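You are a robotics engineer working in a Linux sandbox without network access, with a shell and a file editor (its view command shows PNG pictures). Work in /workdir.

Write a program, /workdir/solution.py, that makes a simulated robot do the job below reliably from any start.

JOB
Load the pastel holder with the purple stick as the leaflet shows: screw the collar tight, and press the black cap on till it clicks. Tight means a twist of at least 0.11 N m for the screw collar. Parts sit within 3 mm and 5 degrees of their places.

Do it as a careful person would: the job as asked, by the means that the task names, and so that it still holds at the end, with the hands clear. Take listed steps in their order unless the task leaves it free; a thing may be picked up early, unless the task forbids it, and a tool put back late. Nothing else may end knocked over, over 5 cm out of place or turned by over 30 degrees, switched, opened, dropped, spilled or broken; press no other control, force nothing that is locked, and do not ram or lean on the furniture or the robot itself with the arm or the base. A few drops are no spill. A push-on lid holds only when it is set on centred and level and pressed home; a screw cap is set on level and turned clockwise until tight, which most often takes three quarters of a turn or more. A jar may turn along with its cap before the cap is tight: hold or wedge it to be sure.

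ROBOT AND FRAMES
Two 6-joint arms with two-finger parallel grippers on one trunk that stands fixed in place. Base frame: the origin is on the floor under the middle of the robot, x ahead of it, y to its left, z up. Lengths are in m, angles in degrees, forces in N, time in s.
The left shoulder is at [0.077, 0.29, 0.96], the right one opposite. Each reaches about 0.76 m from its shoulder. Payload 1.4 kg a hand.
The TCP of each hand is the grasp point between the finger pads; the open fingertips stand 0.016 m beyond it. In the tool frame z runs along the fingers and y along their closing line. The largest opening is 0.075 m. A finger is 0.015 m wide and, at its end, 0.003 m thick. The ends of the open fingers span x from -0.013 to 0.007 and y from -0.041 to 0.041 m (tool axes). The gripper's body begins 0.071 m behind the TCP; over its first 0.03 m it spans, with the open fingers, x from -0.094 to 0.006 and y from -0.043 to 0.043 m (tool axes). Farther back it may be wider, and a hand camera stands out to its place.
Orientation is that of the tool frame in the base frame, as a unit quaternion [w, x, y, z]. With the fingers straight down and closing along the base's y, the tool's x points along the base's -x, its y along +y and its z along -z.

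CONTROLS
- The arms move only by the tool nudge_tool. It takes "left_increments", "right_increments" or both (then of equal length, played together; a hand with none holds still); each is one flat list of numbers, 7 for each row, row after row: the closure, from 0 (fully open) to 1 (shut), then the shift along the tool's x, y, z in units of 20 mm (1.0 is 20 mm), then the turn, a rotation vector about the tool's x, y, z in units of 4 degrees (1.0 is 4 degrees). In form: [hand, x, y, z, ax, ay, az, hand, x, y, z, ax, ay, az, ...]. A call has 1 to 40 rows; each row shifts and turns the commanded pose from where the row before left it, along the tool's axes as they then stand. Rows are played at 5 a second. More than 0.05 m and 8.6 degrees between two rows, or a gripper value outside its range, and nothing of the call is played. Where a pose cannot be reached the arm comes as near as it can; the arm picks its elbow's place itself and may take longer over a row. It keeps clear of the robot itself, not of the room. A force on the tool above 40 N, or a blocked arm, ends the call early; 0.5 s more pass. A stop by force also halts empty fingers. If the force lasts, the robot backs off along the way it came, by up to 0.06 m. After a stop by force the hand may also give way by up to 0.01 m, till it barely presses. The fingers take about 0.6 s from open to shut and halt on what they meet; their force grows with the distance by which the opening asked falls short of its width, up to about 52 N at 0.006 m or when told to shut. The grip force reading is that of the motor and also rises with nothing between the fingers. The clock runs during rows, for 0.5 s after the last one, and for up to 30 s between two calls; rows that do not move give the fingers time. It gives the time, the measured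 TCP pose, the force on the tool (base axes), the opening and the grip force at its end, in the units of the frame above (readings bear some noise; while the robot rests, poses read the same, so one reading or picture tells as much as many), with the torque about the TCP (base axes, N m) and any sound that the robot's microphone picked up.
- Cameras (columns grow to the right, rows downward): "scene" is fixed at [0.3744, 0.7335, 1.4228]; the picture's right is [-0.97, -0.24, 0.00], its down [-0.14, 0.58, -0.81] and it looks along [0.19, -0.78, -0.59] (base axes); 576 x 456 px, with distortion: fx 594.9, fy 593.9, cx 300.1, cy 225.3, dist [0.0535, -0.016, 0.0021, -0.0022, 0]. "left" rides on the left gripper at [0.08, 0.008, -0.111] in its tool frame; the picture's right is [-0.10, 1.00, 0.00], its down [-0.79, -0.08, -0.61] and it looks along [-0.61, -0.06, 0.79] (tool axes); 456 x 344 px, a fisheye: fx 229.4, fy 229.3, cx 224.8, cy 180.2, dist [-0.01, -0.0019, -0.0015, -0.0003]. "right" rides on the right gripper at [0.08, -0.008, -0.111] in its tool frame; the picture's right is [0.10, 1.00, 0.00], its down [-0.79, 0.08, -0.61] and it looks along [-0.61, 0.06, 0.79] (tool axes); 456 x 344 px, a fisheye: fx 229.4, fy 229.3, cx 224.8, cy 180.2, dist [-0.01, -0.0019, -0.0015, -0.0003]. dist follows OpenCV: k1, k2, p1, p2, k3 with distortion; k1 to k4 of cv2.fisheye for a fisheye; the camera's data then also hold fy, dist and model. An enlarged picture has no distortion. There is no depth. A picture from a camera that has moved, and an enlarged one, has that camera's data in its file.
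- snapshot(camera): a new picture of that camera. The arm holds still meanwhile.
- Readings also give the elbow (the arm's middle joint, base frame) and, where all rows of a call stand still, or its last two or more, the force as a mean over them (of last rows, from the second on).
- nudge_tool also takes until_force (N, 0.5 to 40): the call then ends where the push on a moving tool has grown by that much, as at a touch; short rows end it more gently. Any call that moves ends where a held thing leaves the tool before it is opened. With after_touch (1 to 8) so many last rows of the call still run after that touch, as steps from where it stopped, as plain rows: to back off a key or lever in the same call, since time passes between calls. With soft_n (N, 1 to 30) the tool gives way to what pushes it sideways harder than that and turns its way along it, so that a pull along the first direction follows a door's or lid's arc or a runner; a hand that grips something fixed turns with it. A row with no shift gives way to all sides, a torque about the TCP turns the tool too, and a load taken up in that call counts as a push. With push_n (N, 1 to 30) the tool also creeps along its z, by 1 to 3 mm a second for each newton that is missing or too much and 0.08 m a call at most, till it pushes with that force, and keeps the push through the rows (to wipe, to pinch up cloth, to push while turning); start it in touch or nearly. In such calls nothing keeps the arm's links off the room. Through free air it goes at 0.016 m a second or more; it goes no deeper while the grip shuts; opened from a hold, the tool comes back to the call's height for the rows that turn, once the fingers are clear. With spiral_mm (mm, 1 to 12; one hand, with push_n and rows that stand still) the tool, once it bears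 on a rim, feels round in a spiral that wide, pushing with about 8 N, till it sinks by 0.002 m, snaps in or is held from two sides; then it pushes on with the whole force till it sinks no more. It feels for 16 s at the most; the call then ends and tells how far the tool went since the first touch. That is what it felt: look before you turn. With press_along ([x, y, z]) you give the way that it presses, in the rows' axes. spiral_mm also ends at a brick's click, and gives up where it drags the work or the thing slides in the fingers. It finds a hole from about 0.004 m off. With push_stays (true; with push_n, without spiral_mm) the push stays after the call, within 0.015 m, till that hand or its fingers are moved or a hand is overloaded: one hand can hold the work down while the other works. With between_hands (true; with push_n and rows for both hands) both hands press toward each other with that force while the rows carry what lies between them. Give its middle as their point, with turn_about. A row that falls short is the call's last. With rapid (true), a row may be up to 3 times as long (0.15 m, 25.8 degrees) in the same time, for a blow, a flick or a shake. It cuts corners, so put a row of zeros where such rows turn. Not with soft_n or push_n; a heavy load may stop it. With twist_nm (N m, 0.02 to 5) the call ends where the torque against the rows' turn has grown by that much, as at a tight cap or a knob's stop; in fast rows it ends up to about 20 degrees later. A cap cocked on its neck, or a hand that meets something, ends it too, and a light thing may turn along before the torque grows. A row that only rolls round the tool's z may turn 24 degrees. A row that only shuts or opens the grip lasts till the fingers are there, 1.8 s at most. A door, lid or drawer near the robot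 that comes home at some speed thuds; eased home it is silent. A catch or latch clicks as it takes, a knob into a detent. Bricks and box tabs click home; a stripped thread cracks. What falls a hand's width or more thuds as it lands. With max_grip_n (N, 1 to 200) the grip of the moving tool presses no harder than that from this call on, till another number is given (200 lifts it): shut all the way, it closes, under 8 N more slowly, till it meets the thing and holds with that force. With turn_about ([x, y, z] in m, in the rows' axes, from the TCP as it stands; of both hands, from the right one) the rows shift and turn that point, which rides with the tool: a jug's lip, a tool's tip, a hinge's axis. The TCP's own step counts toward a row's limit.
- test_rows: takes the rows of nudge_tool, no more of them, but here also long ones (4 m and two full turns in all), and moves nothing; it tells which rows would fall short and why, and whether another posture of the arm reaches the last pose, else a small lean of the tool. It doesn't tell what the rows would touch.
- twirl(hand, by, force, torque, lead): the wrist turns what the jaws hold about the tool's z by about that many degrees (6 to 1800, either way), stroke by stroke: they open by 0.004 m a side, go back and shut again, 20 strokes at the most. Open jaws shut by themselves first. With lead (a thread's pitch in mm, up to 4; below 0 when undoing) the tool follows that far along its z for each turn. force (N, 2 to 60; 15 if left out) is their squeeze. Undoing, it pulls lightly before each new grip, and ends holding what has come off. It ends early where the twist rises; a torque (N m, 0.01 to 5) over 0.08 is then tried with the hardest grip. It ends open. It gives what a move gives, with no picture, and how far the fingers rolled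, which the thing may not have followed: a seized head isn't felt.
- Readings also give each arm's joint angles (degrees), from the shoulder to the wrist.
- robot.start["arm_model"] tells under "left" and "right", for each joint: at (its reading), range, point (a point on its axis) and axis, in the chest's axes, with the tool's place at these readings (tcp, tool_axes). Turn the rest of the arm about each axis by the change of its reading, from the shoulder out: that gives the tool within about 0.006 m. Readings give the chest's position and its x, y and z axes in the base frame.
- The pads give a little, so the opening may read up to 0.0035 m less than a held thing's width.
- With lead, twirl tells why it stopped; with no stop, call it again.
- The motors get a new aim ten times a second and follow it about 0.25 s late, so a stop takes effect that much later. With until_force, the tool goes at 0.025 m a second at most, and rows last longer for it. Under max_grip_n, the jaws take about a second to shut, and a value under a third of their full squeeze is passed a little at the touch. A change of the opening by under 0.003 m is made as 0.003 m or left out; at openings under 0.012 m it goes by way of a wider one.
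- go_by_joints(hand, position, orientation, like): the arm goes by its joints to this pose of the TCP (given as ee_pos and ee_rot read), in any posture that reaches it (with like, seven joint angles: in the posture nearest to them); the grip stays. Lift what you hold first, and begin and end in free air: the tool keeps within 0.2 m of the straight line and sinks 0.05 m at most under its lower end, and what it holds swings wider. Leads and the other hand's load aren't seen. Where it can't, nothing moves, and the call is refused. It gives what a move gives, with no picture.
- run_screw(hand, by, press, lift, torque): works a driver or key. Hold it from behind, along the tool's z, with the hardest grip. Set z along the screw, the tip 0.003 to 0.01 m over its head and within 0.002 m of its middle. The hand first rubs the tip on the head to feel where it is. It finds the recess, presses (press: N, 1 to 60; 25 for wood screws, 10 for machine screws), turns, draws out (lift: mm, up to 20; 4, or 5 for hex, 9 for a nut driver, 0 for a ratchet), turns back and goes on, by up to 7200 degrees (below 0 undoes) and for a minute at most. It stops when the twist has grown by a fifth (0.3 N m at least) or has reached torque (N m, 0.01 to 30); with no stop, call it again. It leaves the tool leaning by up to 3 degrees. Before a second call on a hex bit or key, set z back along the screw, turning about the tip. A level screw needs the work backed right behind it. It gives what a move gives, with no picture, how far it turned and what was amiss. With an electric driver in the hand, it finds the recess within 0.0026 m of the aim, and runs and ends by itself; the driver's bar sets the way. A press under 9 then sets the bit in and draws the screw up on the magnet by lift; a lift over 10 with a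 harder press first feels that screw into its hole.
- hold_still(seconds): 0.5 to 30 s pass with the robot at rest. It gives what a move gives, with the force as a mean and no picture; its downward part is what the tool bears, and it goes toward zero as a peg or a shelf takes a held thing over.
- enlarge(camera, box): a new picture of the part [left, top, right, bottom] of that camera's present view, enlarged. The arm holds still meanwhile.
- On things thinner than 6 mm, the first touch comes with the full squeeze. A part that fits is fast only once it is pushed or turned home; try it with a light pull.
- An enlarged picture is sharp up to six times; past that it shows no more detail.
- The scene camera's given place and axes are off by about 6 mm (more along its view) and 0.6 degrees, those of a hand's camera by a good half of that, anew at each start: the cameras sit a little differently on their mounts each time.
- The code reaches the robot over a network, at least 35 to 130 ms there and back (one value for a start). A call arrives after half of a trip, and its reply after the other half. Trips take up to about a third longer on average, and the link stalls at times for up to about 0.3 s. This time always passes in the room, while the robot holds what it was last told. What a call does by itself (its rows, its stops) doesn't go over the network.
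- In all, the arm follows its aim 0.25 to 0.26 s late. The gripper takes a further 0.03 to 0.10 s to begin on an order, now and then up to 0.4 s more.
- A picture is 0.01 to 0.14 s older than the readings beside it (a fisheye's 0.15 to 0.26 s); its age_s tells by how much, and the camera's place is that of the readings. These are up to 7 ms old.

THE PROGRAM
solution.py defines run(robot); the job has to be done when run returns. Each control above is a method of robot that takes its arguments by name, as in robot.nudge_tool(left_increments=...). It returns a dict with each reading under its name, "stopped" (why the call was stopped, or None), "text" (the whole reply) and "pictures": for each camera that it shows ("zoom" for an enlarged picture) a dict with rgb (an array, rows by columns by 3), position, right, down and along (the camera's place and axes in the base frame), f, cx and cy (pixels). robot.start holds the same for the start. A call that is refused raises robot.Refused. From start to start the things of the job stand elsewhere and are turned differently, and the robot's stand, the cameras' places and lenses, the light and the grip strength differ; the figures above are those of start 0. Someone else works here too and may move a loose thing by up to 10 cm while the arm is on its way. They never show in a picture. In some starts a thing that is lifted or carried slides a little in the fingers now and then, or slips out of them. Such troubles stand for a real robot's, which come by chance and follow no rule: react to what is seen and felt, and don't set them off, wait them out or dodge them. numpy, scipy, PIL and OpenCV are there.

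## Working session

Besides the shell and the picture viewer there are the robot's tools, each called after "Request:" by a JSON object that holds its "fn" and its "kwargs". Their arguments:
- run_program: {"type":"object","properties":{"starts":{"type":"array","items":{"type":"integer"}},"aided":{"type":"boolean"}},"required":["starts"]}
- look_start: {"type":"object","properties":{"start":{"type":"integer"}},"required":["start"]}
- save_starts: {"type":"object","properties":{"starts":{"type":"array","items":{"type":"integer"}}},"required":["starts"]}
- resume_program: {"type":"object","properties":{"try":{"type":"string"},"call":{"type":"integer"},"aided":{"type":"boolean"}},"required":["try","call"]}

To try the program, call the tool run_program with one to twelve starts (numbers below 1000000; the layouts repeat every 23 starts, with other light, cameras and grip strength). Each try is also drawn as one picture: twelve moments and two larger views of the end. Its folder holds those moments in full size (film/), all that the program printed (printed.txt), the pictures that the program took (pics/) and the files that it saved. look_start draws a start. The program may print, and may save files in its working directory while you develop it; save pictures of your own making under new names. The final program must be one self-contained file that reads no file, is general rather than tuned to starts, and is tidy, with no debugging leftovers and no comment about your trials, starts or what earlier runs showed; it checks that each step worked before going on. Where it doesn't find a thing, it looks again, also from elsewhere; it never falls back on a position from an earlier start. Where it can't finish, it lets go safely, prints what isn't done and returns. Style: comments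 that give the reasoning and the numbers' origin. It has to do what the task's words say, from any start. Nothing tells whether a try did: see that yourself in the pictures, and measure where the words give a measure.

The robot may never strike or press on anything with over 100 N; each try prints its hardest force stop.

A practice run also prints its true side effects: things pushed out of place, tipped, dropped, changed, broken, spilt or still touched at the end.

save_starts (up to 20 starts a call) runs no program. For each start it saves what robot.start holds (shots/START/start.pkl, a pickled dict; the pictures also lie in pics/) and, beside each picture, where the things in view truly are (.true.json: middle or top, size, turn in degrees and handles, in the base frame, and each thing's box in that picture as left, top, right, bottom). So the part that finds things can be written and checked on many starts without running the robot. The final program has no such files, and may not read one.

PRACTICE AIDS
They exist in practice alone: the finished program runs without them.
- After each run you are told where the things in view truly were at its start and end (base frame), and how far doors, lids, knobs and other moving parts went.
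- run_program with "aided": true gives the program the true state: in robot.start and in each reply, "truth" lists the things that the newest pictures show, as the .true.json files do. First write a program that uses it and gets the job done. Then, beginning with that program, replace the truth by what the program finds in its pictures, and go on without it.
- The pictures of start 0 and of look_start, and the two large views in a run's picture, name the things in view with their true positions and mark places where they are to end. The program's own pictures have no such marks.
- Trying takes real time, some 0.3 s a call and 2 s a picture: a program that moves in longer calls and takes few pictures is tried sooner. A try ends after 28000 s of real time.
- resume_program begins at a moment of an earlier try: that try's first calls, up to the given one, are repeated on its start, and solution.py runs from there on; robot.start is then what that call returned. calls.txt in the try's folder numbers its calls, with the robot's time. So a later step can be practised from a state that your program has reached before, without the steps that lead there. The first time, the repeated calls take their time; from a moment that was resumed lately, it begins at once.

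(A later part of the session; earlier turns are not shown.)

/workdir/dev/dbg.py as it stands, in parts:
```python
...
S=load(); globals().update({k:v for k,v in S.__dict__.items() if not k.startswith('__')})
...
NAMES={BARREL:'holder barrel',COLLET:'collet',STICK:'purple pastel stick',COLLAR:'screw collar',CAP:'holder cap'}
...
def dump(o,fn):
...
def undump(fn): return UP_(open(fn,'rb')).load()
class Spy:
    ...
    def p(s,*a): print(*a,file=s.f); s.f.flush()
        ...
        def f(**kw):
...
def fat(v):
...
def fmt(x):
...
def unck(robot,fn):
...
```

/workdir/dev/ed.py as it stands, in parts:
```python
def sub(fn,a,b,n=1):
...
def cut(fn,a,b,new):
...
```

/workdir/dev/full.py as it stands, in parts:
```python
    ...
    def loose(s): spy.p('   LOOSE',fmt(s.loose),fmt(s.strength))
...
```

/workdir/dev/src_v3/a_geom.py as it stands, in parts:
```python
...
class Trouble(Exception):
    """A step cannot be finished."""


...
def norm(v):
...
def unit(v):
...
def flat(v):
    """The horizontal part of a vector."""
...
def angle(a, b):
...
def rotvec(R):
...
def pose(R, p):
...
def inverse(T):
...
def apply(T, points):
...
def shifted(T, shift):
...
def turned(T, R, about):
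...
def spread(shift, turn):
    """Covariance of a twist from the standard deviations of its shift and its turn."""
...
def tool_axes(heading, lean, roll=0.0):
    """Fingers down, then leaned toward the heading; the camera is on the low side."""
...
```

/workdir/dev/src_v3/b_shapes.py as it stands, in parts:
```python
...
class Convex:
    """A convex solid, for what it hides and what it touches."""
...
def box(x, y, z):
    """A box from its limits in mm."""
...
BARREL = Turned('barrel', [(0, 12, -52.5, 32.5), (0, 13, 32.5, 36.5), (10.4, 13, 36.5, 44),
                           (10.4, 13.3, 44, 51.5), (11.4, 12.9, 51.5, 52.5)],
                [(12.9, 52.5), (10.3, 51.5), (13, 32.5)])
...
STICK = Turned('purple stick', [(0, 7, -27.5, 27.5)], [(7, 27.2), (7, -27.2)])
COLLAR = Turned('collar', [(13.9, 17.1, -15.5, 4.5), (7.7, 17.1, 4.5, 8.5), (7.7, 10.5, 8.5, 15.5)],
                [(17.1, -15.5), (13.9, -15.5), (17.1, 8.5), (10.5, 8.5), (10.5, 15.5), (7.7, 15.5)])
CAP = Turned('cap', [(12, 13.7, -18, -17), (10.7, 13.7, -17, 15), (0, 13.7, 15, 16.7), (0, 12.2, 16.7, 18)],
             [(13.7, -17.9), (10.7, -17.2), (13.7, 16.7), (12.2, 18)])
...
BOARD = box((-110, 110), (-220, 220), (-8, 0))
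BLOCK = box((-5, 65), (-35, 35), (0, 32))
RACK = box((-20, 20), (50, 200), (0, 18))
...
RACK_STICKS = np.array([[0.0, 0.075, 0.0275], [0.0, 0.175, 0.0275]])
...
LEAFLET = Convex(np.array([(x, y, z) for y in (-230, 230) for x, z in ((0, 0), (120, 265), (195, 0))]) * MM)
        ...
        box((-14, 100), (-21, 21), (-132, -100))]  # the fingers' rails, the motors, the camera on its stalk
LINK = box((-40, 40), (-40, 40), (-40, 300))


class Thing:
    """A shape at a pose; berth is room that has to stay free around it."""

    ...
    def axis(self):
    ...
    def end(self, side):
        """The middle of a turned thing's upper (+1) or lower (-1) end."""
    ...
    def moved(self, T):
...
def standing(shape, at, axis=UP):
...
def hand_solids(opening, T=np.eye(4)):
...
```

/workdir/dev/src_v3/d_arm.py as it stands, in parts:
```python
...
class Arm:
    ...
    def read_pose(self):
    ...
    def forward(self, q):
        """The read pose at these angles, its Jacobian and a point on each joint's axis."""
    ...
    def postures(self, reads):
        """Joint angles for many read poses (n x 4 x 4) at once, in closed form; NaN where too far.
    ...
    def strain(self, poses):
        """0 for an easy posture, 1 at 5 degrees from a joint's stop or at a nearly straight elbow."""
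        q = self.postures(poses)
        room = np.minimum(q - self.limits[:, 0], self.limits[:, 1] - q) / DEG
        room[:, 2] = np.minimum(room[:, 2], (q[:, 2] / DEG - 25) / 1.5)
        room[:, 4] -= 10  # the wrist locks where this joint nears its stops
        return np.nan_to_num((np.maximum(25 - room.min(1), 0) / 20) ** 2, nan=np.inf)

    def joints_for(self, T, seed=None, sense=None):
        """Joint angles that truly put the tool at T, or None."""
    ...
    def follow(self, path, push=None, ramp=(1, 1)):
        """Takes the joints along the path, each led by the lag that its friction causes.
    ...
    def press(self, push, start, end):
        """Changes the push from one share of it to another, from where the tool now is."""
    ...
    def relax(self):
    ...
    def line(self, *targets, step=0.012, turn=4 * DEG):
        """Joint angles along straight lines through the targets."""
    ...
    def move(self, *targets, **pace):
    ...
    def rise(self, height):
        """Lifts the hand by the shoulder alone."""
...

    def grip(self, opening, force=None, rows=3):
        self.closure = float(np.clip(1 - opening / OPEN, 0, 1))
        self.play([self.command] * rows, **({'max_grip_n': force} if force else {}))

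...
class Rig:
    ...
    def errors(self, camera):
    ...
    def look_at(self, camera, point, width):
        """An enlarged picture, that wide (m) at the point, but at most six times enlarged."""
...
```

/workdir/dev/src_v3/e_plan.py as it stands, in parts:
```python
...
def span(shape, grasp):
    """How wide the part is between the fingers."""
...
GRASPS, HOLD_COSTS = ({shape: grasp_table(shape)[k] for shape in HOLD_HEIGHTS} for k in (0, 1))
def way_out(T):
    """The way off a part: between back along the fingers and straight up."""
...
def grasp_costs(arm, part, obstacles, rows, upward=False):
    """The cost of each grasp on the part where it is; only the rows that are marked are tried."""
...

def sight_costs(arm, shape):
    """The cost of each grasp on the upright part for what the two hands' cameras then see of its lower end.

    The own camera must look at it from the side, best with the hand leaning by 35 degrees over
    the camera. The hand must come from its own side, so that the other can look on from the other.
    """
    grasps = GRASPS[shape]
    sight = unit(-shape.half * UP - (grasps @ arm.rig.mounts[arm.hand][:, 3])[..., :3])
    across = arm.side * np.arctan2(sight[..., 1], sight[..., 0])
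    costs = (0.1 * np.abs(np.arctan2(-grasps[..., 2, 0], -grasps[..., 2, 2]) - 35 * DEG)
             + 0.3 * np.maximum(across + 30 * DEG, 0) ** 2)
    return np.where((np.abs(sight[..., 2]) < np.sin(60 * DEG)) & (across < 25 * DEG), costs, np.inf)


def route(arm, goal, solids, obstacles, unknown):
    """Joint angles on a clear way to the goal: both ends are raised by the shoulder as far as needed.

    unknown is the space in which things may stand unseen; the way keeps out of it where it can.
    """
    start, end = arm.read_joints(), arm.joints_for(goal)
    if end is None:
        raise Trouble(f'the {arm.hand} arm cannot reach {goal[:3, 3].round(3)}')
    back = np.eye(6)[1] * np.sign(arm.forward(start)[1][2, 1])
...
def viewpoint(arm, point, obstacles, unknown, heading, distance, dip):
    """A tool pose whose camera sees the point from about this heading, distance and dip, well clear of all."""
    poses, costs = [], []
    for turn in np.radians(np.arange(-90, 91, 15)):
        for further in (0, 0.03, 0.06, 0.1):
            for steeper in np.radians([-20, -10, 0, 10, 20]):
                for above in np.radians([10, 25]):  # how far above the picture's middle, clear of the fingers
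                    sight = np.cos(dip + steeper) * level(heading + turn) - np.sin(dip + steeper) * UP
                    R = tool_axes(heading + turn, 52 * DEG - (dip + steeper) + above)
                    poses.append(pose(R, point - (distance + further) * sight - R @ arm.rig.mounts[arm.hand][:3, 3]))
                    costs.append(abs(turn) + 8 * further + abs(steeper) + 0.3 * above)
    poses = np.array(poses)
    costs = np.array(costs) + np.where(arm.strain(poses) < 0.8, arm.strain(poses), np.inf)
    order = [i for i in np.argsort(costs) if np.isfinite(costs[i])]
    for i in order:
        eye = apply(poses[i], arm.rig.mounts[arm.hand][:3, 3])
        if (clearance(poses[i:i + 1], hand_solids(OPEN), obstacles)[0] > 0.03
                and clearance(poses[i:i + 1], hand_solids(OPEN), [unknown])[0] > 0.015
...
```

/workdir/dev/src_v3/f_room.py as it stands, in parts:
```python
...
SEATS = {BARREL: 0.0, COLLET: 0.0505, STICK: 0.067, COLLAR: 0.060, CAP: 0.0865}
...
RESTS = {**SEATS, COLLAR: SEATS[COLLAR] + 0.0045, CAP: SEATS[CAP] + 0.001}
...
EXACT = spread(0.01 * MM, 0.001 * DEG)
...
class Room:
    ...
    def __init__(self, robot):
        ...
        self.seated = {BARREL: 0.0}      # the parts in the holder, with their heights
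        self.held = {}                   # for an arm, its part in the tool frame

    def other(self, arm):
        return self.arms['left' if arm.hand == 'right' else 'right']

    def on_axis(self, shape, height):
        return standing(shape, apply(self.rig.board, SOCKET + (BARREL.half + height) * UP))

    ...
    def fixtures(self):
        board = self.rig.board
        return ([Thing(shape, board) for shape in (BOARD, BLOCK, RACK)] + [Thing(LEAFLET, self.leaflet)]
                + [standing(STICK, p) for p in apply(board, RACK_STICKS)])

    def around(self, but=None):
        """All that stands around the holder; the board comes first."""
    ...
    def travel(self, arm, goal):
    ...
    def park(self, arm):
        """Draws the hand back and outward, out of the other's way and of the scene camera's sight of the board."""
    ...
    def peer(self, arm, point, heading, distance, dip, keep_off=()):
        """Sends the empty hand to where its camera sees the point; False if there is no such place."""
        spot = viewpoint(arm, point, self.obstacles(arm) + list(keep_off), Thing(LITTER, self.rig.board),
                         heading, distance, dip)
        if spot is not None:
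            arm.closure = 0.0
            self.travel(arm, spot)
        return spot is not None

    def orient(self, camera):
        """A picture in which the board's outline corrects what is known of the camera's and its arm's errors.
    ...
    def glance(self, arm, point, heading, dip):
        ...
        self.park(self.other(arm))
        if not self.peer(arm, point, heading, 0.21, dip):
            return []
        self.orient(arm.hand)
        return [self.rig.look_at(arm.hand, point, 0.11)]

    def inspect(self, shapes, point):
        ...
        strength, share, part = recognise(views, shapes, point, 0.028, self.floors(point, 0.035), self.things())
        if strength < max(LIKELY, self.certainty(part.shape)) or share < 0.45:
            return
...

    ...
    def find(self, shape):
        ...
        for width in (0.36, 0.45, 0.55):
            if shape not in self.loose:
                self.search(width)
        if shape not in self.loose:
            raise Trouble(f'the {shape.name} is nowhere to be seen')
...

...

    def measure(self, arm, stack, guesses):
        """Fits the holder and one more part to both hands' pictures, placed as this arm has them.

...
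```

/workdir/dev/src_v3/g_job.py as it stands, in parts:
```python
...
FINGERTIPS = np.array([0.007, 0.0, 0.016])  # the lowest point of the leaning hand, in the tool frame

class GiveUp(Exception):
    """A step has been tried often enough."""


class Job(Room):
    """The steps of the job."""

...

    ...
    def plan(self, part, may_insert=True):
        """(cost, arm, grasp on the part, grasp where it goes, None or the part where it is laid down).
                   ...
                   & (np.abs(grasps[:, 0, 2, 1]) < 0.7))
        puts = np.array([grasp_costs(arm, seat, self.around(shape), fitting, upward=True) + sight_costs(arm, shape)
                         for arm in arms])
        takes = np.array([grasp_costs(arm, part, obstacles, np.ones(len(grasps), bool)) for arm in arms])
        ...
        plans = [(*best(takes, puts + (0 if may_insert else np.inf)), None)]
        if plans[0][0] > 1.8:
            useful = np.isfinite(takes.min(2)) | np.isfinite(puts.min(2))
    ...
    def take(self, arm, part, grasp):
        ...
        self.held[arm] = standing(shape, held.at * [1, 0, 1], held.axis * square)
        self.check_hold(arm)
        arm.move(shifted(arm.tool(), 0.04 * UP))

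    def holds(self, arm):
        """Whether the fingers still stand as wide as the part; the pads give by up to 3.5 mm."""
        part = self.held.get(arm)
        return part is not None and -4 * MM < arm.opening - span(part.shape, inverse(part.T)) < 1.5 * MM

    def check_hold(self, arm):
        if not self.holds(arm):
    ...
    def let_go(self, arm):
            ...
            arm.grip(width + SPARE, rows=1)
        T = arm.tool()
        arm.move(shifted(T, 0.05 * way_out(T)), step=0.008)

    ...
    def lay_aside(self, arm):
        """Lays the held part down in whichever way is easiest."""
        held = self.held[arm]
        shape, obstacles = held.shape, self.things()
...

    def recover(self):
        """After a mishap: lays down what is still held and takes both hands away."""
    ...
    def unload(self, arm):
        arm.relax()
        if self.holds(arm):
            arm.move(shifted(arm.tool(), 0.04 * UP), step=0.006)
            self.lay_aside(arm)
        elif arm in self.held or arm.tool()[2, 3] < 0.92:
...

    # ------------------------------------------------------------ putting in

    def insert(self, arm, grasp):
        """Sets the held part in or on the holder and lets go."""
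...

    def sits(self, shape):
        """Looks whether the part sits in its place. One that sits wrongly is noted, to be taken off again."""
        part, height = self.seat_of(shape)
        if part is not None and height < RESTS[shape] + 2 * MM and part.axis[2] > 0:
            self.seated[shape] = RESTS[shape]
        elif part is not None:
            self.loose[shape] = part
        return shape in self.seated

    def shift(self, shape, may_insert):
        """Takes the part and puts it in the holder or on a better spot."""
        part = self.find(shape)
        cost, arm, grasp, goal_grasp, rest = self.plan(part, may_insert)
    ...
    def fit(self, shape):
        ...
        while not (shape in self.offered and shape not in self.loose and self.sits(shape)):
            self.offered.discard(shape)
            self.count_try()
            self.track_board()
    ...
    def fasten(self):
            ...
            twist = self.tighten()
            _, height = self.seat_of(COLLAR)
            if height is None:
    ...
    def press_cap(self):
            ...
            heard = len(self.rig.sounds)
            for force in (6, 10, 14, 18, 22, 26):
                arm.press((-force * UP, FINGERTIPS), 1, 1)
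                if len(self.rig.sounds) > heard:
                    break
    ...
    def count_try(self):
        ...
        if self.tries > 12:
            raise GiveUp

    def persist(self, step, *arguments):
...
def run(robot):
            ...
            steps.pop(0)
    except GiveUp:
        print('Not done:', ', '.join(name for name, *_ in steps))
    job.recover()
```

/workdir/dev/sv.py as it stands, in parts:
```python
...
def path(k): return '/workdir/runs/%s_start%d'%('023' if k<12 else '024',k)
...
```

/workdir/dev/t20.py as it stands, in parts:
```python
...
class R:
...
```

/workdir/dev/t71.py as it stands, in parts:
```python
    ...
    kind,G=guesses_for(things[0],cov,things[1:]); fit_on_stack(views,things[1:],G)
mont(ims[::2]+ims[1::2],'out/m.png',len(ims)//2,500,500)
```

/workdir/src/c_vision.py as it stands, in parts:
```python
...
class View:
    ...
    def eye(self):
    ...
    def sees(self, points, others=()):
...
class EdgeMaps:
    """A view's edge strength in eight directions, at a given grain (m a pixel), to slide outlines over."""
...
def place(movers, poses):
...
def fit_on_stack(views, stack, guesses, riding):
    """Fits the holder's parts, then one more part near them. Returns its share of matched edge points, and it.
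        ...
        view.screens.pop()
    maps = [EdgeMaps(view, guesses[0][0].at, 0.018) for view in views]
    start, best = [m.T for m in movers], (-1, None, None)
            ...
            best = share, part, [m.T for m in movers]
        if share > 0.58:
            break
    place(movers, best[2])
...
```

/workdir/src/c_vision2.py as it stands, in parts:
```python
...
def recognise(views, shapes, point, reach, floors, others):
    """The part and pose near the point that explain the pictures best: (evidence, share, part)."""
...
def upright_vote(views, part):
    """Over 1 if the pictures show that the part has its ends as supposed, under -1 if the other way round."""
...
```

```bash
cd /workdir/dev; cat > t74.py <<'EOF'
from dbg import *
from t20 import R
rig=Rig(R(0)); arm=rig.arms['left']
D=[(T,'body' in r) for T,r in undump('/workdir/runs/034_start0/body.pkl') if 'other arm' not in r]
y=np.array([b for T,b in D]); Ts=np.array([T for T,b in D])
P=np.array([arm.forward(arm.postures(T[None])[0])[2] for T in Ts])
F={'elbow':P[:,2],'p3':P[:,3],'p4':P[:,4],'p5':P[:,5],'tcp':Ts[:,:3,3],'cam':np.array([apply(T,[.09,0,-.115]) for T in Ts]),'rail':np.array([apply(T,[-.044,0,-.07]) for T in Ts])}
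for k,v in F.items():
    for a in range(3):
        best=min((min(((v[:,a]<t)!=y).sum(),((v[:,a]>t)!=y).sum()),t) for t in np.unique(v[:,a].round(3))); print(k,'xyz'[a],best[0],best[1],end=' | ')
    print()
c=F['cam']
for z0 in np.arange(.78,1.1,.04):
    print('z%.2f'%z0,' '.join('%s%d/%d'%('B' if b else '.',p[0]*1e3,p[1]*1e3) for p,b in sorted(zip(c.tolist(),y)) if z0<=p[2]<z0+.04 and p[0]<.185)[:420])
EOF
python t74.py
```

```text
elbow x 59 -0.14 | elbow y 44 0.185 | elbow z 54 1.178 | 
p3 x 58 0.111 | p3 y 55 -0.005 | p3 z 50 1.036 | 
p4 x 56 0.225 | p4 y 56 -0.075 | p4 z 55 0.978 | 
p5 x 52 0.202 | p5 y 52 -0.042 | p5 z 58 0.927 | 
tcp x 56 0.205 | tcp y 51 -0.067 | tcp z 57 0.762 | 
cam x 51 0.098 | cam y 58 -0.035 | cam z 37 0.845 | 
rail x 49 0.214 | rail y 54 -0.072 | rail z 60 0.826 | 
z0.78 B85/-56 B89/133 B89/-57 B115/133 B118/96 B137/-1 B143/29 B146/-26 B152/-42 B152/36 B161/-24 B175/204
z0.82 B63/-67 B71/4 B93/148 B96/-10 B110/111 B111/-26 B120/205 B123/-16 B128/37 B130/128 B139/-97 B139/92 B142/387 B145/455 B150/359 B154/453 B159/159 B165/115 B167/75 B168/292 .170/182 B171/345 B174/468 .175/543 B178/127 B184/-41
z0.86 .60/165 B87/366 .111/194 B111/457 .111/19 .112/87 .114/256 .120/28 .121/118 .126/176 .131/-34 .134/88 .135/3 .140/-13 .140/499 .141/29 .144/-2 .151/426 .153/135 B159/393 .160/410 .161/82 B161/-3 .166/328 .171/308 .182/-17
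z0.90 .79/99 .82/29 B85/230 B97/297 .99/42 .105/72 .109/-3 B111/340 .122/372 .123/96 .126/110 .133/-81 .135/343 .136/348 .137/337 .137/-59 .138/80 .148/157 .148/330 .150/138 .151/448 .156/144 .157/383 .163/191 .163/290 .164/254 .165/389 .165/-45 .171/-69 .171/167 .173/191 .173/293 .173/367 .176/243 .177/197 .179/304 .183/414
z0.94 .94/120 B95/325 B101/356 .101/-63 .102/-30 .106/191 B111/362 B125/311 .129/176 .129/209 B132/317 .133/226 .134/88 .135/534 .140/237 .143/184 .143/154 .145/61 .147/180 .148/163 .149/71 .153/158 .158/300 .158/125 .160/473 .162/182 .162/143 .171/128 .175/405 .175/297 .176/226 .179/88 .182/457
z0.98 B60/330 .100/389 .102/472 .107/138 .115/333 .116/-4 .120/178 .122/-21 B123/319 .129/384 .141/166 .145/119 .150/190 .152/106 .157/324 .160/221 .163/-30 .167/501 .170/346 .170/347 .173/486 .174/191 .177/48 .178/282 .179/66 .179/246
z1.02 .106/33 .107/277 .115/74 .140/156 .140/122 .159/173 .162/56 .174/345 .181/5 .184/254
z1.06 .133/80 .140/405 .162/136 .166/245
z1.10 .174/0
```

```bash
cd /workdir; cat > solution.py <<'EOF'
import sys; sys.path.insert(0,'/workdir/dev')
from dbg import *
def run(robot):
    rig=Rig(robot); r=rig.arms['right']; r.move(pose(tool_axes(-.5,10*DEG),r.base+[.15,-.08,.09]))
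    arm=rig.arms['left']; rng=np.random.default_rng(0); out=[]
    while len(out)<2500:
        T=pose(tool_axes(rng.uniform(-110,110)*DEG,rng.uniform(-20,75)*DEG),[rng.uniform(.24,.48),rng.uniform(-.15,.45),rng.uniform(.75,.92)])
        if not arm.strain(T[None])[0]<.9: continue
        pts=np.vstack([s.skin for s in hand_solids(OPEN,T)])
        if pts[:,0].min()>.27 or pts[:,2].min()<.745: continue
        rows=[]; last=arm.read_pose()
        for G in (shifted(T,[.06,0,.08]),T):
            step=inverse(last)@G; last=G; rows+=[0.,*map(float,step[:3,3]/.02),*map(float,rotvec(step[:3,:3])/(4*DEG))]
        try: r=robot.test_rows(left_increments=rows)['text']
        except robot.Refused as e: r='REF '+str(e)
        out.append((T,r))
    dump(out,'body.pkl')
EOF
```

```text
(no output)
```

Request:
{"fn": "run_program", "kwargs": {"starts": [0], "aided": true}}

```text
start 0: the program ran to its end; ended at 120 s after 2501 calls; force stops 0; side effects: none; picture: runs/035_start0/film.png
truly, at the start (base frame, m): collet middle [0.523, 0.067, 0.762], turned -34.0 degrees; purple pastel stick middle [0.651, 0.21, 0.775], turned -68.0 degrees; screw collar middle [0.517, -0.136, 0.76], turned -56.0 degrees; holder cap middle [0.482, -0.055, 0.762], turned -81.0 degrees; orange pastel stick middle [0.587, 0.175, 0.775], turned -90.0 degrees; holder barrel middle [0.617, 0.1, 0.8], turned -90.0 degrees; loading board middle [0.587, 0.1, 0.76], turned -90.0 degrees; teal pastel stick middle [0.587, 0.275, 0.775], turned -90.0 degrees
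truly, at the end (base frame, m): collet middle [0.523, 0.067, 0.762], turned -34.0 degrees; purple pastel stick middle [0.651, 0.21, 0.775], turned -68.0 degrees; screw collar middle [0.517, -0.136, 0.76], turned -56.0 degrees; holder cap middle [0.482, -0.055, 0.762], turned -81.0 degrees; orange pastel stick middle [0.587, 0.175, 0.775], turned -90.0 degrees; holder barrel middle [0.617, 0.1, 0.8], turned -90.0 degrees; loading board middle [0.587, 0.1, 0.76], turned -90.0 degrees; teal pastel stick middle [0.587, 0.275, 0.775], turned -90.0 degrees
```

```bash
cd /workdir/dev; cat > t74.py <<'EOF'
from dbg import *
from t20 import R
rig=Rig(R(0)); arm=rig.arms['left']
D=[(T,'body' in r) for T,r in undump('/workdir/runs/035_start0/body.pkl') if 'body' in r or 'short' not in r]
y=np.array([b for T,b in D]); Ts=np.array([T for T,b in D]); print(len(y),y.sum())
P=np.array([arm.forward(arm.postures(T[None])[0])[2] for T in Ts])
F={'cam':np.array([apply(T,[.09,0,-.115]) for T in Ts]),'tcp':Ts[:,:3,3],'p4':P[:,4]}
im=np.full((900,1500,3),255,np.uint8)
for i,(k,v) in enumerate(F.items()):
    for p,b in zip(v,y):
        c=(0,0,255) if b else (0,160,0)
        cv2.circle(im,(int(i*500+p[0]*1000),int(440-(p[2]-.72)*1000)),2,c,-1); cv2.circle(im,(int(i*500+p[0]*1000),int(790-p[1]*550)),2,c,-1)
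    for x in np.arange(0,.5,.05): cv2.line(im,(int(i*500+x*1000),0),(int(i*500+x*1000),900),(200,200,200)); cv2.putText(im,'%.2f'%x,(int(i*500+x*1000),455),0,.4,(0,0,0))
for z in np.arange(.75,1.15,.05): cv2.putText(im,'%.2f'%z,(0,int(440-(z-.72)*1000)),0,.4,(0,0,0))
cv2.imwrite('out/m.png',im)
EOF
python t74.py
```

```text
2334 152
```

View /workdir/dev/out/m.png

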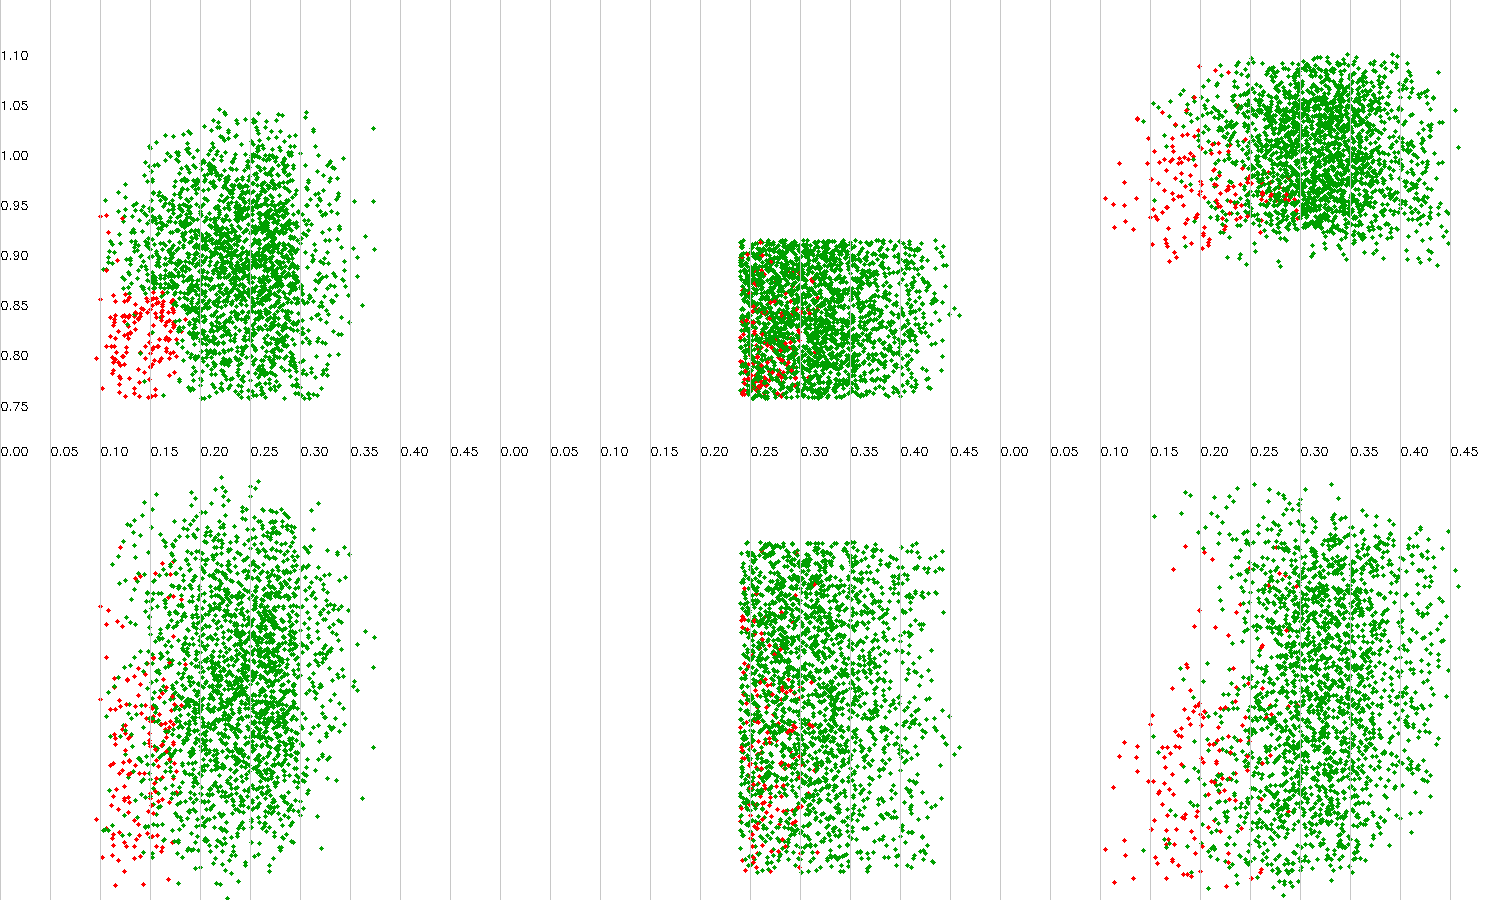

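```bash
cd /workdir; cat > /tmp/e5.py <<'EOF'
import sys; sys.path.insert(0,'/workdir/dev')
from ed import *
sub('src/b_shapes.py',"LINK = box((-40, 40), (-40, 40), (-40, 300))\n","""LINK = box((-40, 40), (-40, 40), (-40, 300))
# Where test_rows refuses a hand for the robot's own body, in the base frame.
TRUNK = Convex(np.array([(x, y, z) for y in (-500, 500)
                         for x, z in ((0, 700), (175, 700), (175, 850), (125, 1000), (0, 1000))]) * MM)
""")
sub('dev/dbg.py',"'LINK']","'LINK','TRUNK']")
sub('src/f_room.py',"""        return ([Thing(shape, board) for shape in (BOARD, BLOCK, RACK)] + [Thing(LEAFLET, self.leaflet)]
                + [standing(STICK, p) for p in apply(board, RACK_STICKS)])""","""        return ([Thing(shape, board) for shape in (BOARD, BLOCK, RACK)]
                + [standing(STICK, p) for p in apply(board, RACK_STICKS)]
                + [Thing(LEAFLET, self.leaflet), Thing(TRUNK, np.eye(4))])""")
sub('src/e_plan.py',"for steeper in np.radians([-20, -10, 0, 10, 20]):","for steeper in max(35 * DEG - dip, 0) + np.radians([-20, -10, 0, 10, 20]):  # 15 degrees at least")
sub('src/f_room.py','''        spot = viewpoint(arm,''','''        if self.holds(arm):
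            raise Trouble(f'the {arm.hand} hand is not free')
        spot = viewpoint(arm,''')
cut('src/g_job.py','    def holds(self, arm):','    def check_hold','')
sub('src/f_room.py','''    def on_axis(self''','''    def holds(self, arm):
        """Whether the fingers still stand as wide as the part; the pads give by up to 3.5 mm."""
        part = self.held.get(arm)
        return part is not None and -4 * MM < arm.opening - span(part.shape, inverse(part.T)) < 1.5 * MM

    def on_axis(self''')
cut('src/f_room.py','    def measure(self',None,'''    def measure(self, arm, stack, guesses, riding):
        """Fits the holder and one more part to both hands' pictures, placed as this arm has them.

        A true fit meets 0.43 of the part's edge points or more, one of thin air under 0.3.
        Returns the part, or None.
        """
        low, high = stack[BARREL].end(1) - 0.025 * UP, max((part.end(1) for part, _ in guesses), key=lambda p: p[2])
        views = [self.rig.look_at(a.hand, (low + high) / 2, high[2] - low[2] + 0.025) for a in (arm, self.other(arm))]
        views[0].cov = EXACT
        views[1].cov = views[1].cov + spread(2 * MM, 0.3 * DEG)
        share, part = fit_on_stack(views, list(stack.values()), guesses, riding)
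        if share < 0.38:
            return None
        for view in views:
            view.screens += stack.values()
        return standing(part.shape, part.at, -part.axis) if upright_vote(views, part) < -1 else part

    def gauge(self, arm, stack):
        """Measures the held part, which may have slid down or tipped in the fingers, and the holder under it."""
        tool = arm.tool()
        part, closing = self.held[arm].moved(tool), tool[:3, 1]
        across = unit(np.cross(closing, UP))
        R = block_diag(*[np.array([across, closing, np.cross(across, closing)]).T] * 2)
        guesses = [(Thing(part.shape, shifted(turned(part.T, rot(tip * DEG * closing), part.at), -slid * MM * UP)),
                    R @ spread(np.array(shifts) * MM, np.array([1, turn, 1]) * DEG) @ R.T)
                   for slid, tip, shifts, turn in ((0, 0, (1.3, 0.8, 1.3), 3), (3, 0, (2.5, 1.2, 3.5), 4),
                                                   (13, 0, (2.5, 1.2, 4), 4),
                                                   (3, 10, (4, 1.2, 5), 6), (3, -10, (4, 1.2, 5), 6))]
        part = self.measure(arm, stack, guesses, False)
        if part is not None:
            self.held[arm] = part.moved(inverse(tool))
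        return part is not None

    def seat_of(self, shape, afresh):
        """The part as it sits on the holder and its height over the barrel; (None, None) if it is not there.

        A hand that has it in sight looks from where it is; afresh, both look from other places.
        """
        stack = {s: thing for s, thing in self.stack().items() if s is not shape}
        height = self.seated.get(shape, RESTS[shape])
        part = self.on_axis(shape, height)
        arms = sorted(self.arms.values(), key=lambda a: norm(a.tool()[:3, 3] - part.at))
        if afresh:
            self.park(arms[1])
        for arm in arms:
            lens = self.rig.lens(arm.hand)
            if (afresh or norm(lens.eye - part.at) > 0.28 or unit(lens.eye - part.at)[2] < np.sin(14 * DEG)
                    or not lens.sees(np.array([part.end(-1), part.end(1)])).all()):
                heading, dip = (60, 40) if afresh else (45, 25)
                self.peer(arm, part.at, -arm.side * heading * DEG, 0.22, dip * DEG)
                self.orient(arm.hand)
        guesses = [(self.on_axis(shape, height + higher * MM), spread(np.array(shifts) * MM, tilt * DEG))
                   for higher, shifts, tilt in ((0, (0.4, 0.4, 1.5), 1), (9, (2, 2, 3), 8), (18, (2, 2, 3), 8))]
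        part = self.measure(arms[0], stack, guesses, True)
        height = -np.inf if part is None else (part.at - stack[BARREL].at) @ stack[BARREL].axis
        return (part, height) if height > SEATS[shape] - 3 * MM else (None, None)
''')
sub('src/c_vision.py','        if share > 0.58:\n','        if share > 0.7:\n')
sub('src/c_vision.py','EdgeMaps(view, guesses[0][0].at, 0.018)','EdgeMaps(view, guesses[0][0].at, 0.016)')
cut('src/g_job.py','    def sits(self','    def shift(self','''    def sits(self, shape):
        """Looks whether the part sits in its place. One that sits wrongly is noted, to be taken off again."""
        for afresh in (False, True):
            part, height = self.seat_of(shape, afresh)
            if part is not None and height < RESTS[shape] + 2 * MM and part.axis[2] > 0:
                self.seated[shape] = RESTS[shape]
                return True
        if part is not None:
            self.loose[shape] = part
        return False

''')
sub('src/g_job.py','''            self.offered.discard(shape)
            self.count_try()''','''            self.count_try()''')
sub('src/g_job.py','_, height = self.seat_of(COLLAR)','height = self.seat_of(COLLAR, False)[1] or self.seat_of(COLLAR, True)[1]')
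sub('src/d_arm.py','''    def grip(self, opening''','''    def back_off(self, shift):
        """Moves away in a straight line; where the joints cannot follow it, the shoulder lifts the hand."""
        try:
            path = self.line(shifted(self.tool(), shift), step=0.008)
        except Trouble:
            self.rise(norm(shift))
        else:
            self.follow(path)

    def grip(self, opening''')
sub('src/g_job.py','''        self.check_hold(arm)
        arm.move(shifted(arm.tool(), 0.04 * UP))''','''        self.check_hold(arm)
        arm.back_off(0.04 * UP)''')
sub('src/g_job.py','''        T = arm.tool()
        arm.move(shifted(T, 0.05 * way_out(T)), step=0.008)''','''        arm.back_off(0.05 * way_out(arm.tool()))''')
sub('src/g_job.py','''        """Lays the held part down in whichever way is easiest."""
''','''        """Lays the held part, if there is one, down in whichever way is easiest."""
        if not self.holds(arm):
            return
''')
cut('src/g_job.py','    def recover(self','    # ------------------------------------------------------------ putting in','''    def withdraw(self, arm):
        arm.relax()
        if self.holds(arm):
            arm.back_off(0.04 * UP)
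        elif arm in self.held or arm.tool()[2, 3] < 0.93:
            self.let_go(arm)

    def recover(self):
        """After a mishap: lays down what is still held, from afar if it fails from here, and takes both hands away."""
        for arm in sorted(self.arms.values(), key=self.holds):
            for step in (self.withdraw, self.lay_aside, self.park, self.lay_aside, self.park):
                try:
                    step(arm)
                except Trouble as trouble:
                    print(trouble)

''')
cut('src/g_job.py','            for force in (6, 10','                if len(self.rig.sounds) > heard','''            for force in range(6, 29, 3):  # more than 10 N straight down would bend the wrist too far
                arm.press((-min(force, 10) * UP + max(force - 10, 0) * T[:3, 2], FINGERTIPS), 1, 1)
''')
sub('src/d_arm.py','        q = self.postures(poses)\n        room','        q = self.postures(poses) - self.errors.x[:6]\n        room')
EOF
python /tmp/e5.py; cd dev; cat > t75.py <<'EOF'
from dbg import *
_,j=unck(None,'033_start45/ck_fit_cap.pkl'); arm=j.arms['right']; part=j.loose[CAP]
print(arm.errors.x[:6]/DEG, arm.limits.T/DEG)
S.print=print
for may in (True,False):
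    c,arm,g1,g2,rest=j.plan(part,may); print(c,arm.hand,fmt(g1),fmt(rest))
    for T in (part.T@g1,(rest or j.on_axis(CAP,SEATS[CAP])).T@g2): print(arm.postures(T[None])/DEG,arm.joints_for(T)/DEG,arm.strain(T[None])*10)
EOF
python t75.py
```

```text
[-0.7 -0.4 -0.5 -3.4  1.1 -1.6] [[-148.  -88.    2.  -88.    2. -118.]
 [ 173.  118.  175.   88.  178.  118.]]
2.1445594397839605 right T[ 9.6 -5.5  6.6] z[-80.   46.2 -38.3] x[-33.1  19.1  92.4] None
[[ 23.5  69.5  43.2  48.6 103.7  47.4]] [ 23.5  79.8  22.5  62.5 102.   48.7] [3.9]
[[ 18.   64.6  59.2  37.6  23.8 110.2]] [ 18.1  70.8  47.3  48.5  22.  111.7] [8.8]
2.1748146056266555 right T[ 7.3 -4.2 20.5] z[-61.2  35.4 -70.7] x[-61.2  35.4  70.7] cap[ 408.9 -138.6  766. ][  0.   0. 100.]
[[ 30.4  55.5  78.9  13.2 123.4  47.7]] [ 30.1  58.9  73.   19.3 121.8  48.9] [0.]
[[ 1.9 55.  90.4 51.8 47.8 65.2]] [ 2.5 58.9 83.7 59.3 46.4 66.9] [0.]
```

```bash
cd /workdir; cat > /tmp/e6.py <<'EOF'
import sys; sys.path.insert(0,'/workdir/dev')
from ed import *
sub('src/d_arm.py','        q = self.postures(poses) - self.errors.x[:6]\n','''        offsets, place, lean = self.errors.x[:6], self.errors.x[30:33], [*self.errors.x[33:35], 0]
        q = self.postures(inverse(turned(pose(np.eye(3), place), rot(lean), self.base)) @ poses) - offsets
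''')
cut('src/e_plan.py','def sight_costs','def route(','''def sight_costs(arm, shape):
    """The cost of each grasp on the upright part for what the two hands' cameras then see of its lower end.

    The own camera must look at it from the side, best with the hand leaning by 40 degrees over
    the camera. The hand must come from its own side, so that the other can look on from the other.
    """
    grasps = GRASPS[shape]
    sight = -shape.half * UP - (grasps @ arm.rig.mounts[arm.hand][:, 3])[..., :3]
    across = arm.side * np.arctan2(sight[..., 1], sight[..., 0])
    off = (np.arctan2(-grasps[..., 2, 0], -grasps[..., 2, 2]) - 40 * DEG) / (52 * DEG)
    costs = 0.6 * off ** 2 + 0.3 * np.maximum(across + 30 * DEG, 0) ** 2
    return np.where((np.abs(off) < 1) & (across < 25 * DEG), costs, np.inf)


''')
sub('src/g_job.py','''        puts = np.array([grasp_costs(arm, seat, self.around(shape), fitting, upward=True) + sight_costs(arm, shape)
                         for arm in arms])''','''        puts = np.array([1.5 * grasp_costs(arm, seat, self.around(shape), fitting, upward=True)
                         + sight_costs(arm, shape) for arm in arms])''')
sub('src/g_job.py','if plans[0][0] > 1.8:','if plans[0][0] > 1.6:')
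EOF
python /tmp/e6.py; cd dev; python t75.py; (python t40.py 0 1 2 3 4 5 6 7 8 9 10 11 > out/a.txt & python t40.py 12 13 14 15 16 17 18 19 20 21 22 > out/b.txt; wait); cat out/a.txt out/b.txt | sed -E 's/ \([0-9]+s\)//g'
```

```text
[-0.7 -0.4 -0.5 -3.4  1.1 -1.6] [[-148.  -88.    2.  -88.    2. -118.]
 [ 173.  118.  175.   88.  178.  118.]]
2.1587263570959045 left T[ 7.3 -4.2 20.5] z[-61.2  35.4 -70.7] x[-61.2  35.4  70.7] cap[415.2 221.4 766. ][  0.   0. 100.]
[[ 39.4  67.7  56.5  12.2 103.3   6.8]] [ 38.6  66.1  58.9  12.  104.    9.6] [0.2]
[[-11.2  53.7  93.6  52.6  48.8  61.2]] [-12.1  53.4  94.7  53.6  50.2  62.8] [0.]
2.1587263570959045 left T[ 7.3 -4.2 20.5] z[-61.2  35.4 -70.7] x[-61.2  35.4  70.7] cap[415.2 221.4 766. ][  0.   0. 100.]
[[ 39.4  67.7  56.5  12.2 103.3   6.8]] [ 38.6  66.1  58.9  12.  104.    9.6] [0.2]
[[-11.2  53.7  93.6  52.6  48.8  61.2]] [-12.1  53.4  94.7  53.6  50.2  62.8] [0.]
 0: collet 0.0 l+45 h8 d8 |  stick 0.0 l+45 h16 d8 | collar 0.3 l+60 h-2 d8 | cap 1.4 l+90 h2 d8 | 
 1: collet 0.0 r+38 h8 d8 |  stick 0.0 l+38 h16 d8 | collar 0.2 l+38 h-2 d8 | cap 2.6 lEND RELAY[  0 -10   0] cap 0.4 l+68 h2 d8 | 
 2: collet 0.0 r+38 h8 d8 |  stick 0.0 r+38 h16 d8 | collar 0.2 r+38 h-2 d8 | cap 1.0 r+82 h2 d12 | 
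 3: collet 0.0 r+38 h8 d8 |  stick 0.0 l+38 h16 d8 | collar 0.2 l+38 h-2 d8 | cap 0.9 r+60 h2 d8 | 
 4: collet 0.0 r+45 h8 d8 |  stick 0.0 l+38 h16 d8 | collar 1.8 r+135 h-2 d8 RELAY[ 0 10  0] collar 0.2 l+60 h-2 d8 | cap 0.8 r+90 h2 d8 | 
 5: collet 0.0 r+38 h8 d8 |  stick 0.0 l+38 h16 d8 | collar 0.3 r+45 h-2 d8 | cap 1.6 r+90 h-12 d8 | 
 6: collet 0.0 r+38 h8 d8 |  stick 0.0 r+38 h16 d8 | collar 0.2 r+45 h-2 d8 | cap 1.7 r-38 h2 d8 RELAY[ 0  0 10] cap 0.0 r+38 h2 d8 | 
 7: collet 0.0 r+38 h8 d8 |  stick 0.0 r+38 h16 d8 | collar 0.2 r+38 h-2 d8 | cap 0.6 r+68 h2 d8 | 
 8: collet 2.1 r-45 h8 d12 RELAY[ 0  0 10] collet 0.0 l+45 h8 d8 |  stick 0.0 l+45 h16 d8 | collar 0.2 l+45 h-2 d8 | cap 1.2 r+90 h2 d12 | 
 9: collet 0.8 r+60 h8 d12 |  stick 0.0 l+38 h16 d8 | collar 0.2 l+38 h-2 d8 | cap 1.7 r+90 h2 d12 | 
10: collet 0.0 r+38 h8 d8 |  stick 0.0 l+38 h16 d8 | collar 0.2 l+38 h-2 d8 | cap 1.9 r-45 h12 d8 RELAY[ 0  0 10] cap 0.0 l+38 h2 d8 | 
11: collet 0.0 l+45 h8 d8 |  stick 0.0 r+38 h16 d8 | collar 0.2 r+38 h-2 d8 | cap 0.4 r+60 h2 d8 | 
12: collet 0.0 r+45 h8 d8 |  stick 0.0 l+38 h16 d8 | collar 0.2 l+38 h-2 d8 | cap 0.5 l+60 h2 d8 | 
13: collet 0.0 l+38 h8 d8 |  stick 0.0 l+38 h16 d8 | collar 0.2 r+45 h-2 d8 | cap 2.0 r-45 h12 d8 RELAY[ 0  0 10] cap 0.0 l+38 h2 d8 | 
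14: collet 0.0 r+38 h8 d8 |  stick 0.0 l+38 h16 d8 | collar 0.2 l+38 h-2 d8 | cap 2.2 l-45 h12 d8 RELAY[ 0  0 10] cap 0.0 r+38 h2 d8 | 
15: collet 0.0 r+38 h8 d8 |  stick 0.0 r+38 h16 d8 | collar 0.2 r+38 h-2 d8 | cap 0.4 r+68 h2 d8 | 
16: cap 3.1 l+98 h2 d8 RELAY[  0 -10   0] EARLY| collet 0.0 l+38 h8 d8 |  stick 0.0 l+38 h16 d8 | collar 0.0 l+45 h-2 d8 | cap 0.4 l+68 h2 d8 | 
17: collet 0.0 r+38 h8 d8 |  stick 0.0 l+38 h16 d8 | collar 0.2 r+38 h-2 d8 | cap 1.1 l+60 h2 d8 | 
18: collet 0.0 r+38 h8 d8 |  stick 0.0 r+38 h16 d8 | collar 0.2 r+38 h-2 d8 | cap 2.4 rEND RELAY[ 0 10  0] cap 0.3 r+60 h2 d8 | 
19: collet 0.0 r+38 h8 d8 |  stick 0.0 l+45 h16 d8 | collar 0.2 r+38 h-2 d8 | cap 0.6 r+82 h2 d8 | 
20: collet 0.0 l+45 h8 d8 |  stick 0.0 l+45 h16 d8 | collar 0.2 r+45 h-2 d8 | cap 0.6 r+75 h2 d8 | 
21: collet 0.0 r+45 h8 d8 |  stick 0.0 l+45 h16 d8 | collar 0.2 r+45 h-2 d8 | cap 0.9 r+68 h2 d12 | 
22: collet 0.0 r+38 h8 d8 |  stick 0.0 l+38 h16 d8 | collar 0.2 l+38 h-2 d8 | cap 2.2 l-45 h12 d12 RELAY[ 0  0 10] cap 0.0 l+38 h2 d8 | 
```

```bash
cd /workdir/dev; cat > t76.py <<'EOF'
from dbg import *
from multiprocessing import Pool
cv2.setNumThreads(1)
def one(f):
    views,shapes,point,reach,floors,others,truth=undump(f); views=[fat(v) for v in views]
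    t=time.process_time(); s,sh,p=recognise(views,shapes,point,reach,floors,others)
    b=np.array(truth['loading board']['centre']); off=flat(others[0].at-b)
    near=[k for k in shapes if NAMES[k] in truth and norm(flat(np.array(truth[NAMES[k]]['centre'])+off-point))<.035 and truth[NAMES[k]]['centre'][2]<.8]
    e=te=None
    if near:
        tr=truth[NAMES[near[0]]]; e=(p.at-off-tr['centre'])*1e3; te=angle(p.axis,UP)/DEG; te=min(abs(te-tr['tilt']),abs(180-te-tr['tilt']))
    return f[14:-4],bool(near),near and near[0] is p.shape,s,sh,e,te,time.process_time()-t,p.shape.name
if __name__=='__main__':
    files=[]
    for d in sorted(glob.glob('/workdir/runs/%s_*'%sys.argv[1])): files+=sorted(glob.glob(d+'/rec*.pkl'))[:int(sys.argv[2])]
    R=Pool(2).map(one,files)
    T=[r for r in R if r[1]]; F=[r for r in R if not r[1]]
    print(len(T),'true: strength',np.quantile([r[3] for r in T],[0,.05,.25,.5]),'cpu',np.mean([r[7] for r in R]))
    for r in T:
        if not r[2] or r[3]<45 or r[4]<.5 or norm(r[5])>6 or r[6]>4: print(' ',r[0],r[8],r[2],'%.0f %.2f'%r[3:5],r[5],'%.0f'%r[6])
    print(len(F),'false:',[(r[0][4:],r[8][-6:],round(r[3]),round(r[4],2)) for r in sorted(F,key=lambda r:-r[3])[:8]])
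EOF
timeout 560 python t76.py '03[03]' 14 | sed 's/np.float64//g'
```

```text
138 true: strength [ 43.1  73.6 121.7 149.8] cpu 1.804496585035
  030_start4/rec007 collet True 46 0.48 [ 0.2 -0.1 -0.5] 1
  030_start4/rec026 collar True 55 0.47 [-0.4 -0.  -0.7] 1
  033_start27/rec033 collar True 43 0.46 [-0.8 -1.5  1.1] 1
62 false: [('start23/rec014', 'collet', 16, (0.53)), ('start23/rec019', 'collet', 8, (0.57)), ('start0/rec004', 'collet', 5, (0.42)), ('start39/rec023', 'collar', 2, (0.36)), ('start45/rec055', 'cap', -14, (0.3)), ('start24/rec042', 'collet', -17, (0.29)), ('start45/rec057', 'cap', -18, (0.3)), ('start39/rec026', 'collar', -22, (0.3))]
```

```bash
cd /workdir; cat > /tmp/e7.py <<'EOF'
import sys; sys.path.insert(0,'/workdir/dev')
from ed import *
sub('src/f_room.py','or share < 0.45:','or share < 0.42:')
cut('src/g_job.py','class GiveUp','class Job','')
sub('src/a_geom.py','''    """A step cannot be finished."""
''','''    """A step went wrong, and may be begun anew."""


class GiveUp(Exception):
    """A step has been tried often enough."""
''')
sub('src/f_room.py','''        if shape not in self.loose:
            raise Trouble(f'the {shape.name} is nowhere to be seen')''','''        if shape not in self.loose:
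            self.vain_searches += 1
            raise (Trouble if self.vain_searches < 3 else GiveUp)(f'the {shape.name} is nowhere to be seen')''')
sub('src/f_room.py','''        self.held = {}                   # for an arm, its part in the tool frame
''','''        self.held = {}                   # for an arm, its part in the tool frame
        self.vain_searches = 0
''')
sub('src/f_room.py','''        if not self.peer(arm, point, heading, 0.21, dip):
            return []
''','''        if not self.peer(arm, point, heading, 0.21, dip):
            return []
''')
sub('src/f_room.py','''        if spot is not None:
            arm.closure = 0.0
            self.travel(arm, spot)
        return spot is not None''','''        if spot is None:
            return False
        arm.closure = 0.0
        try:
            self.travel(arm, spot)
        except Trouble as trouble:
            print(trouble)
            arm.relax()
            return False
        return True''')
sub('src/g_job.py','''            raise GiveUp
''','''            raise GiveUp('too much has gone wrong')
''')
sub('src/g_job.py','''    except GiveUp:
        print('Not done:', ', '.join(name for name, *_ in steps))''','''    except GiveUp as reason:
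        print(f'Not done, as {reason}:', ', '.join(name for name, *_ in steps))''')
EOF
python /tmp/e7.py; cp dev/sol_full.py solution.py; cd dev; python -c "from dbg import *"
```

```text
(no output)
```

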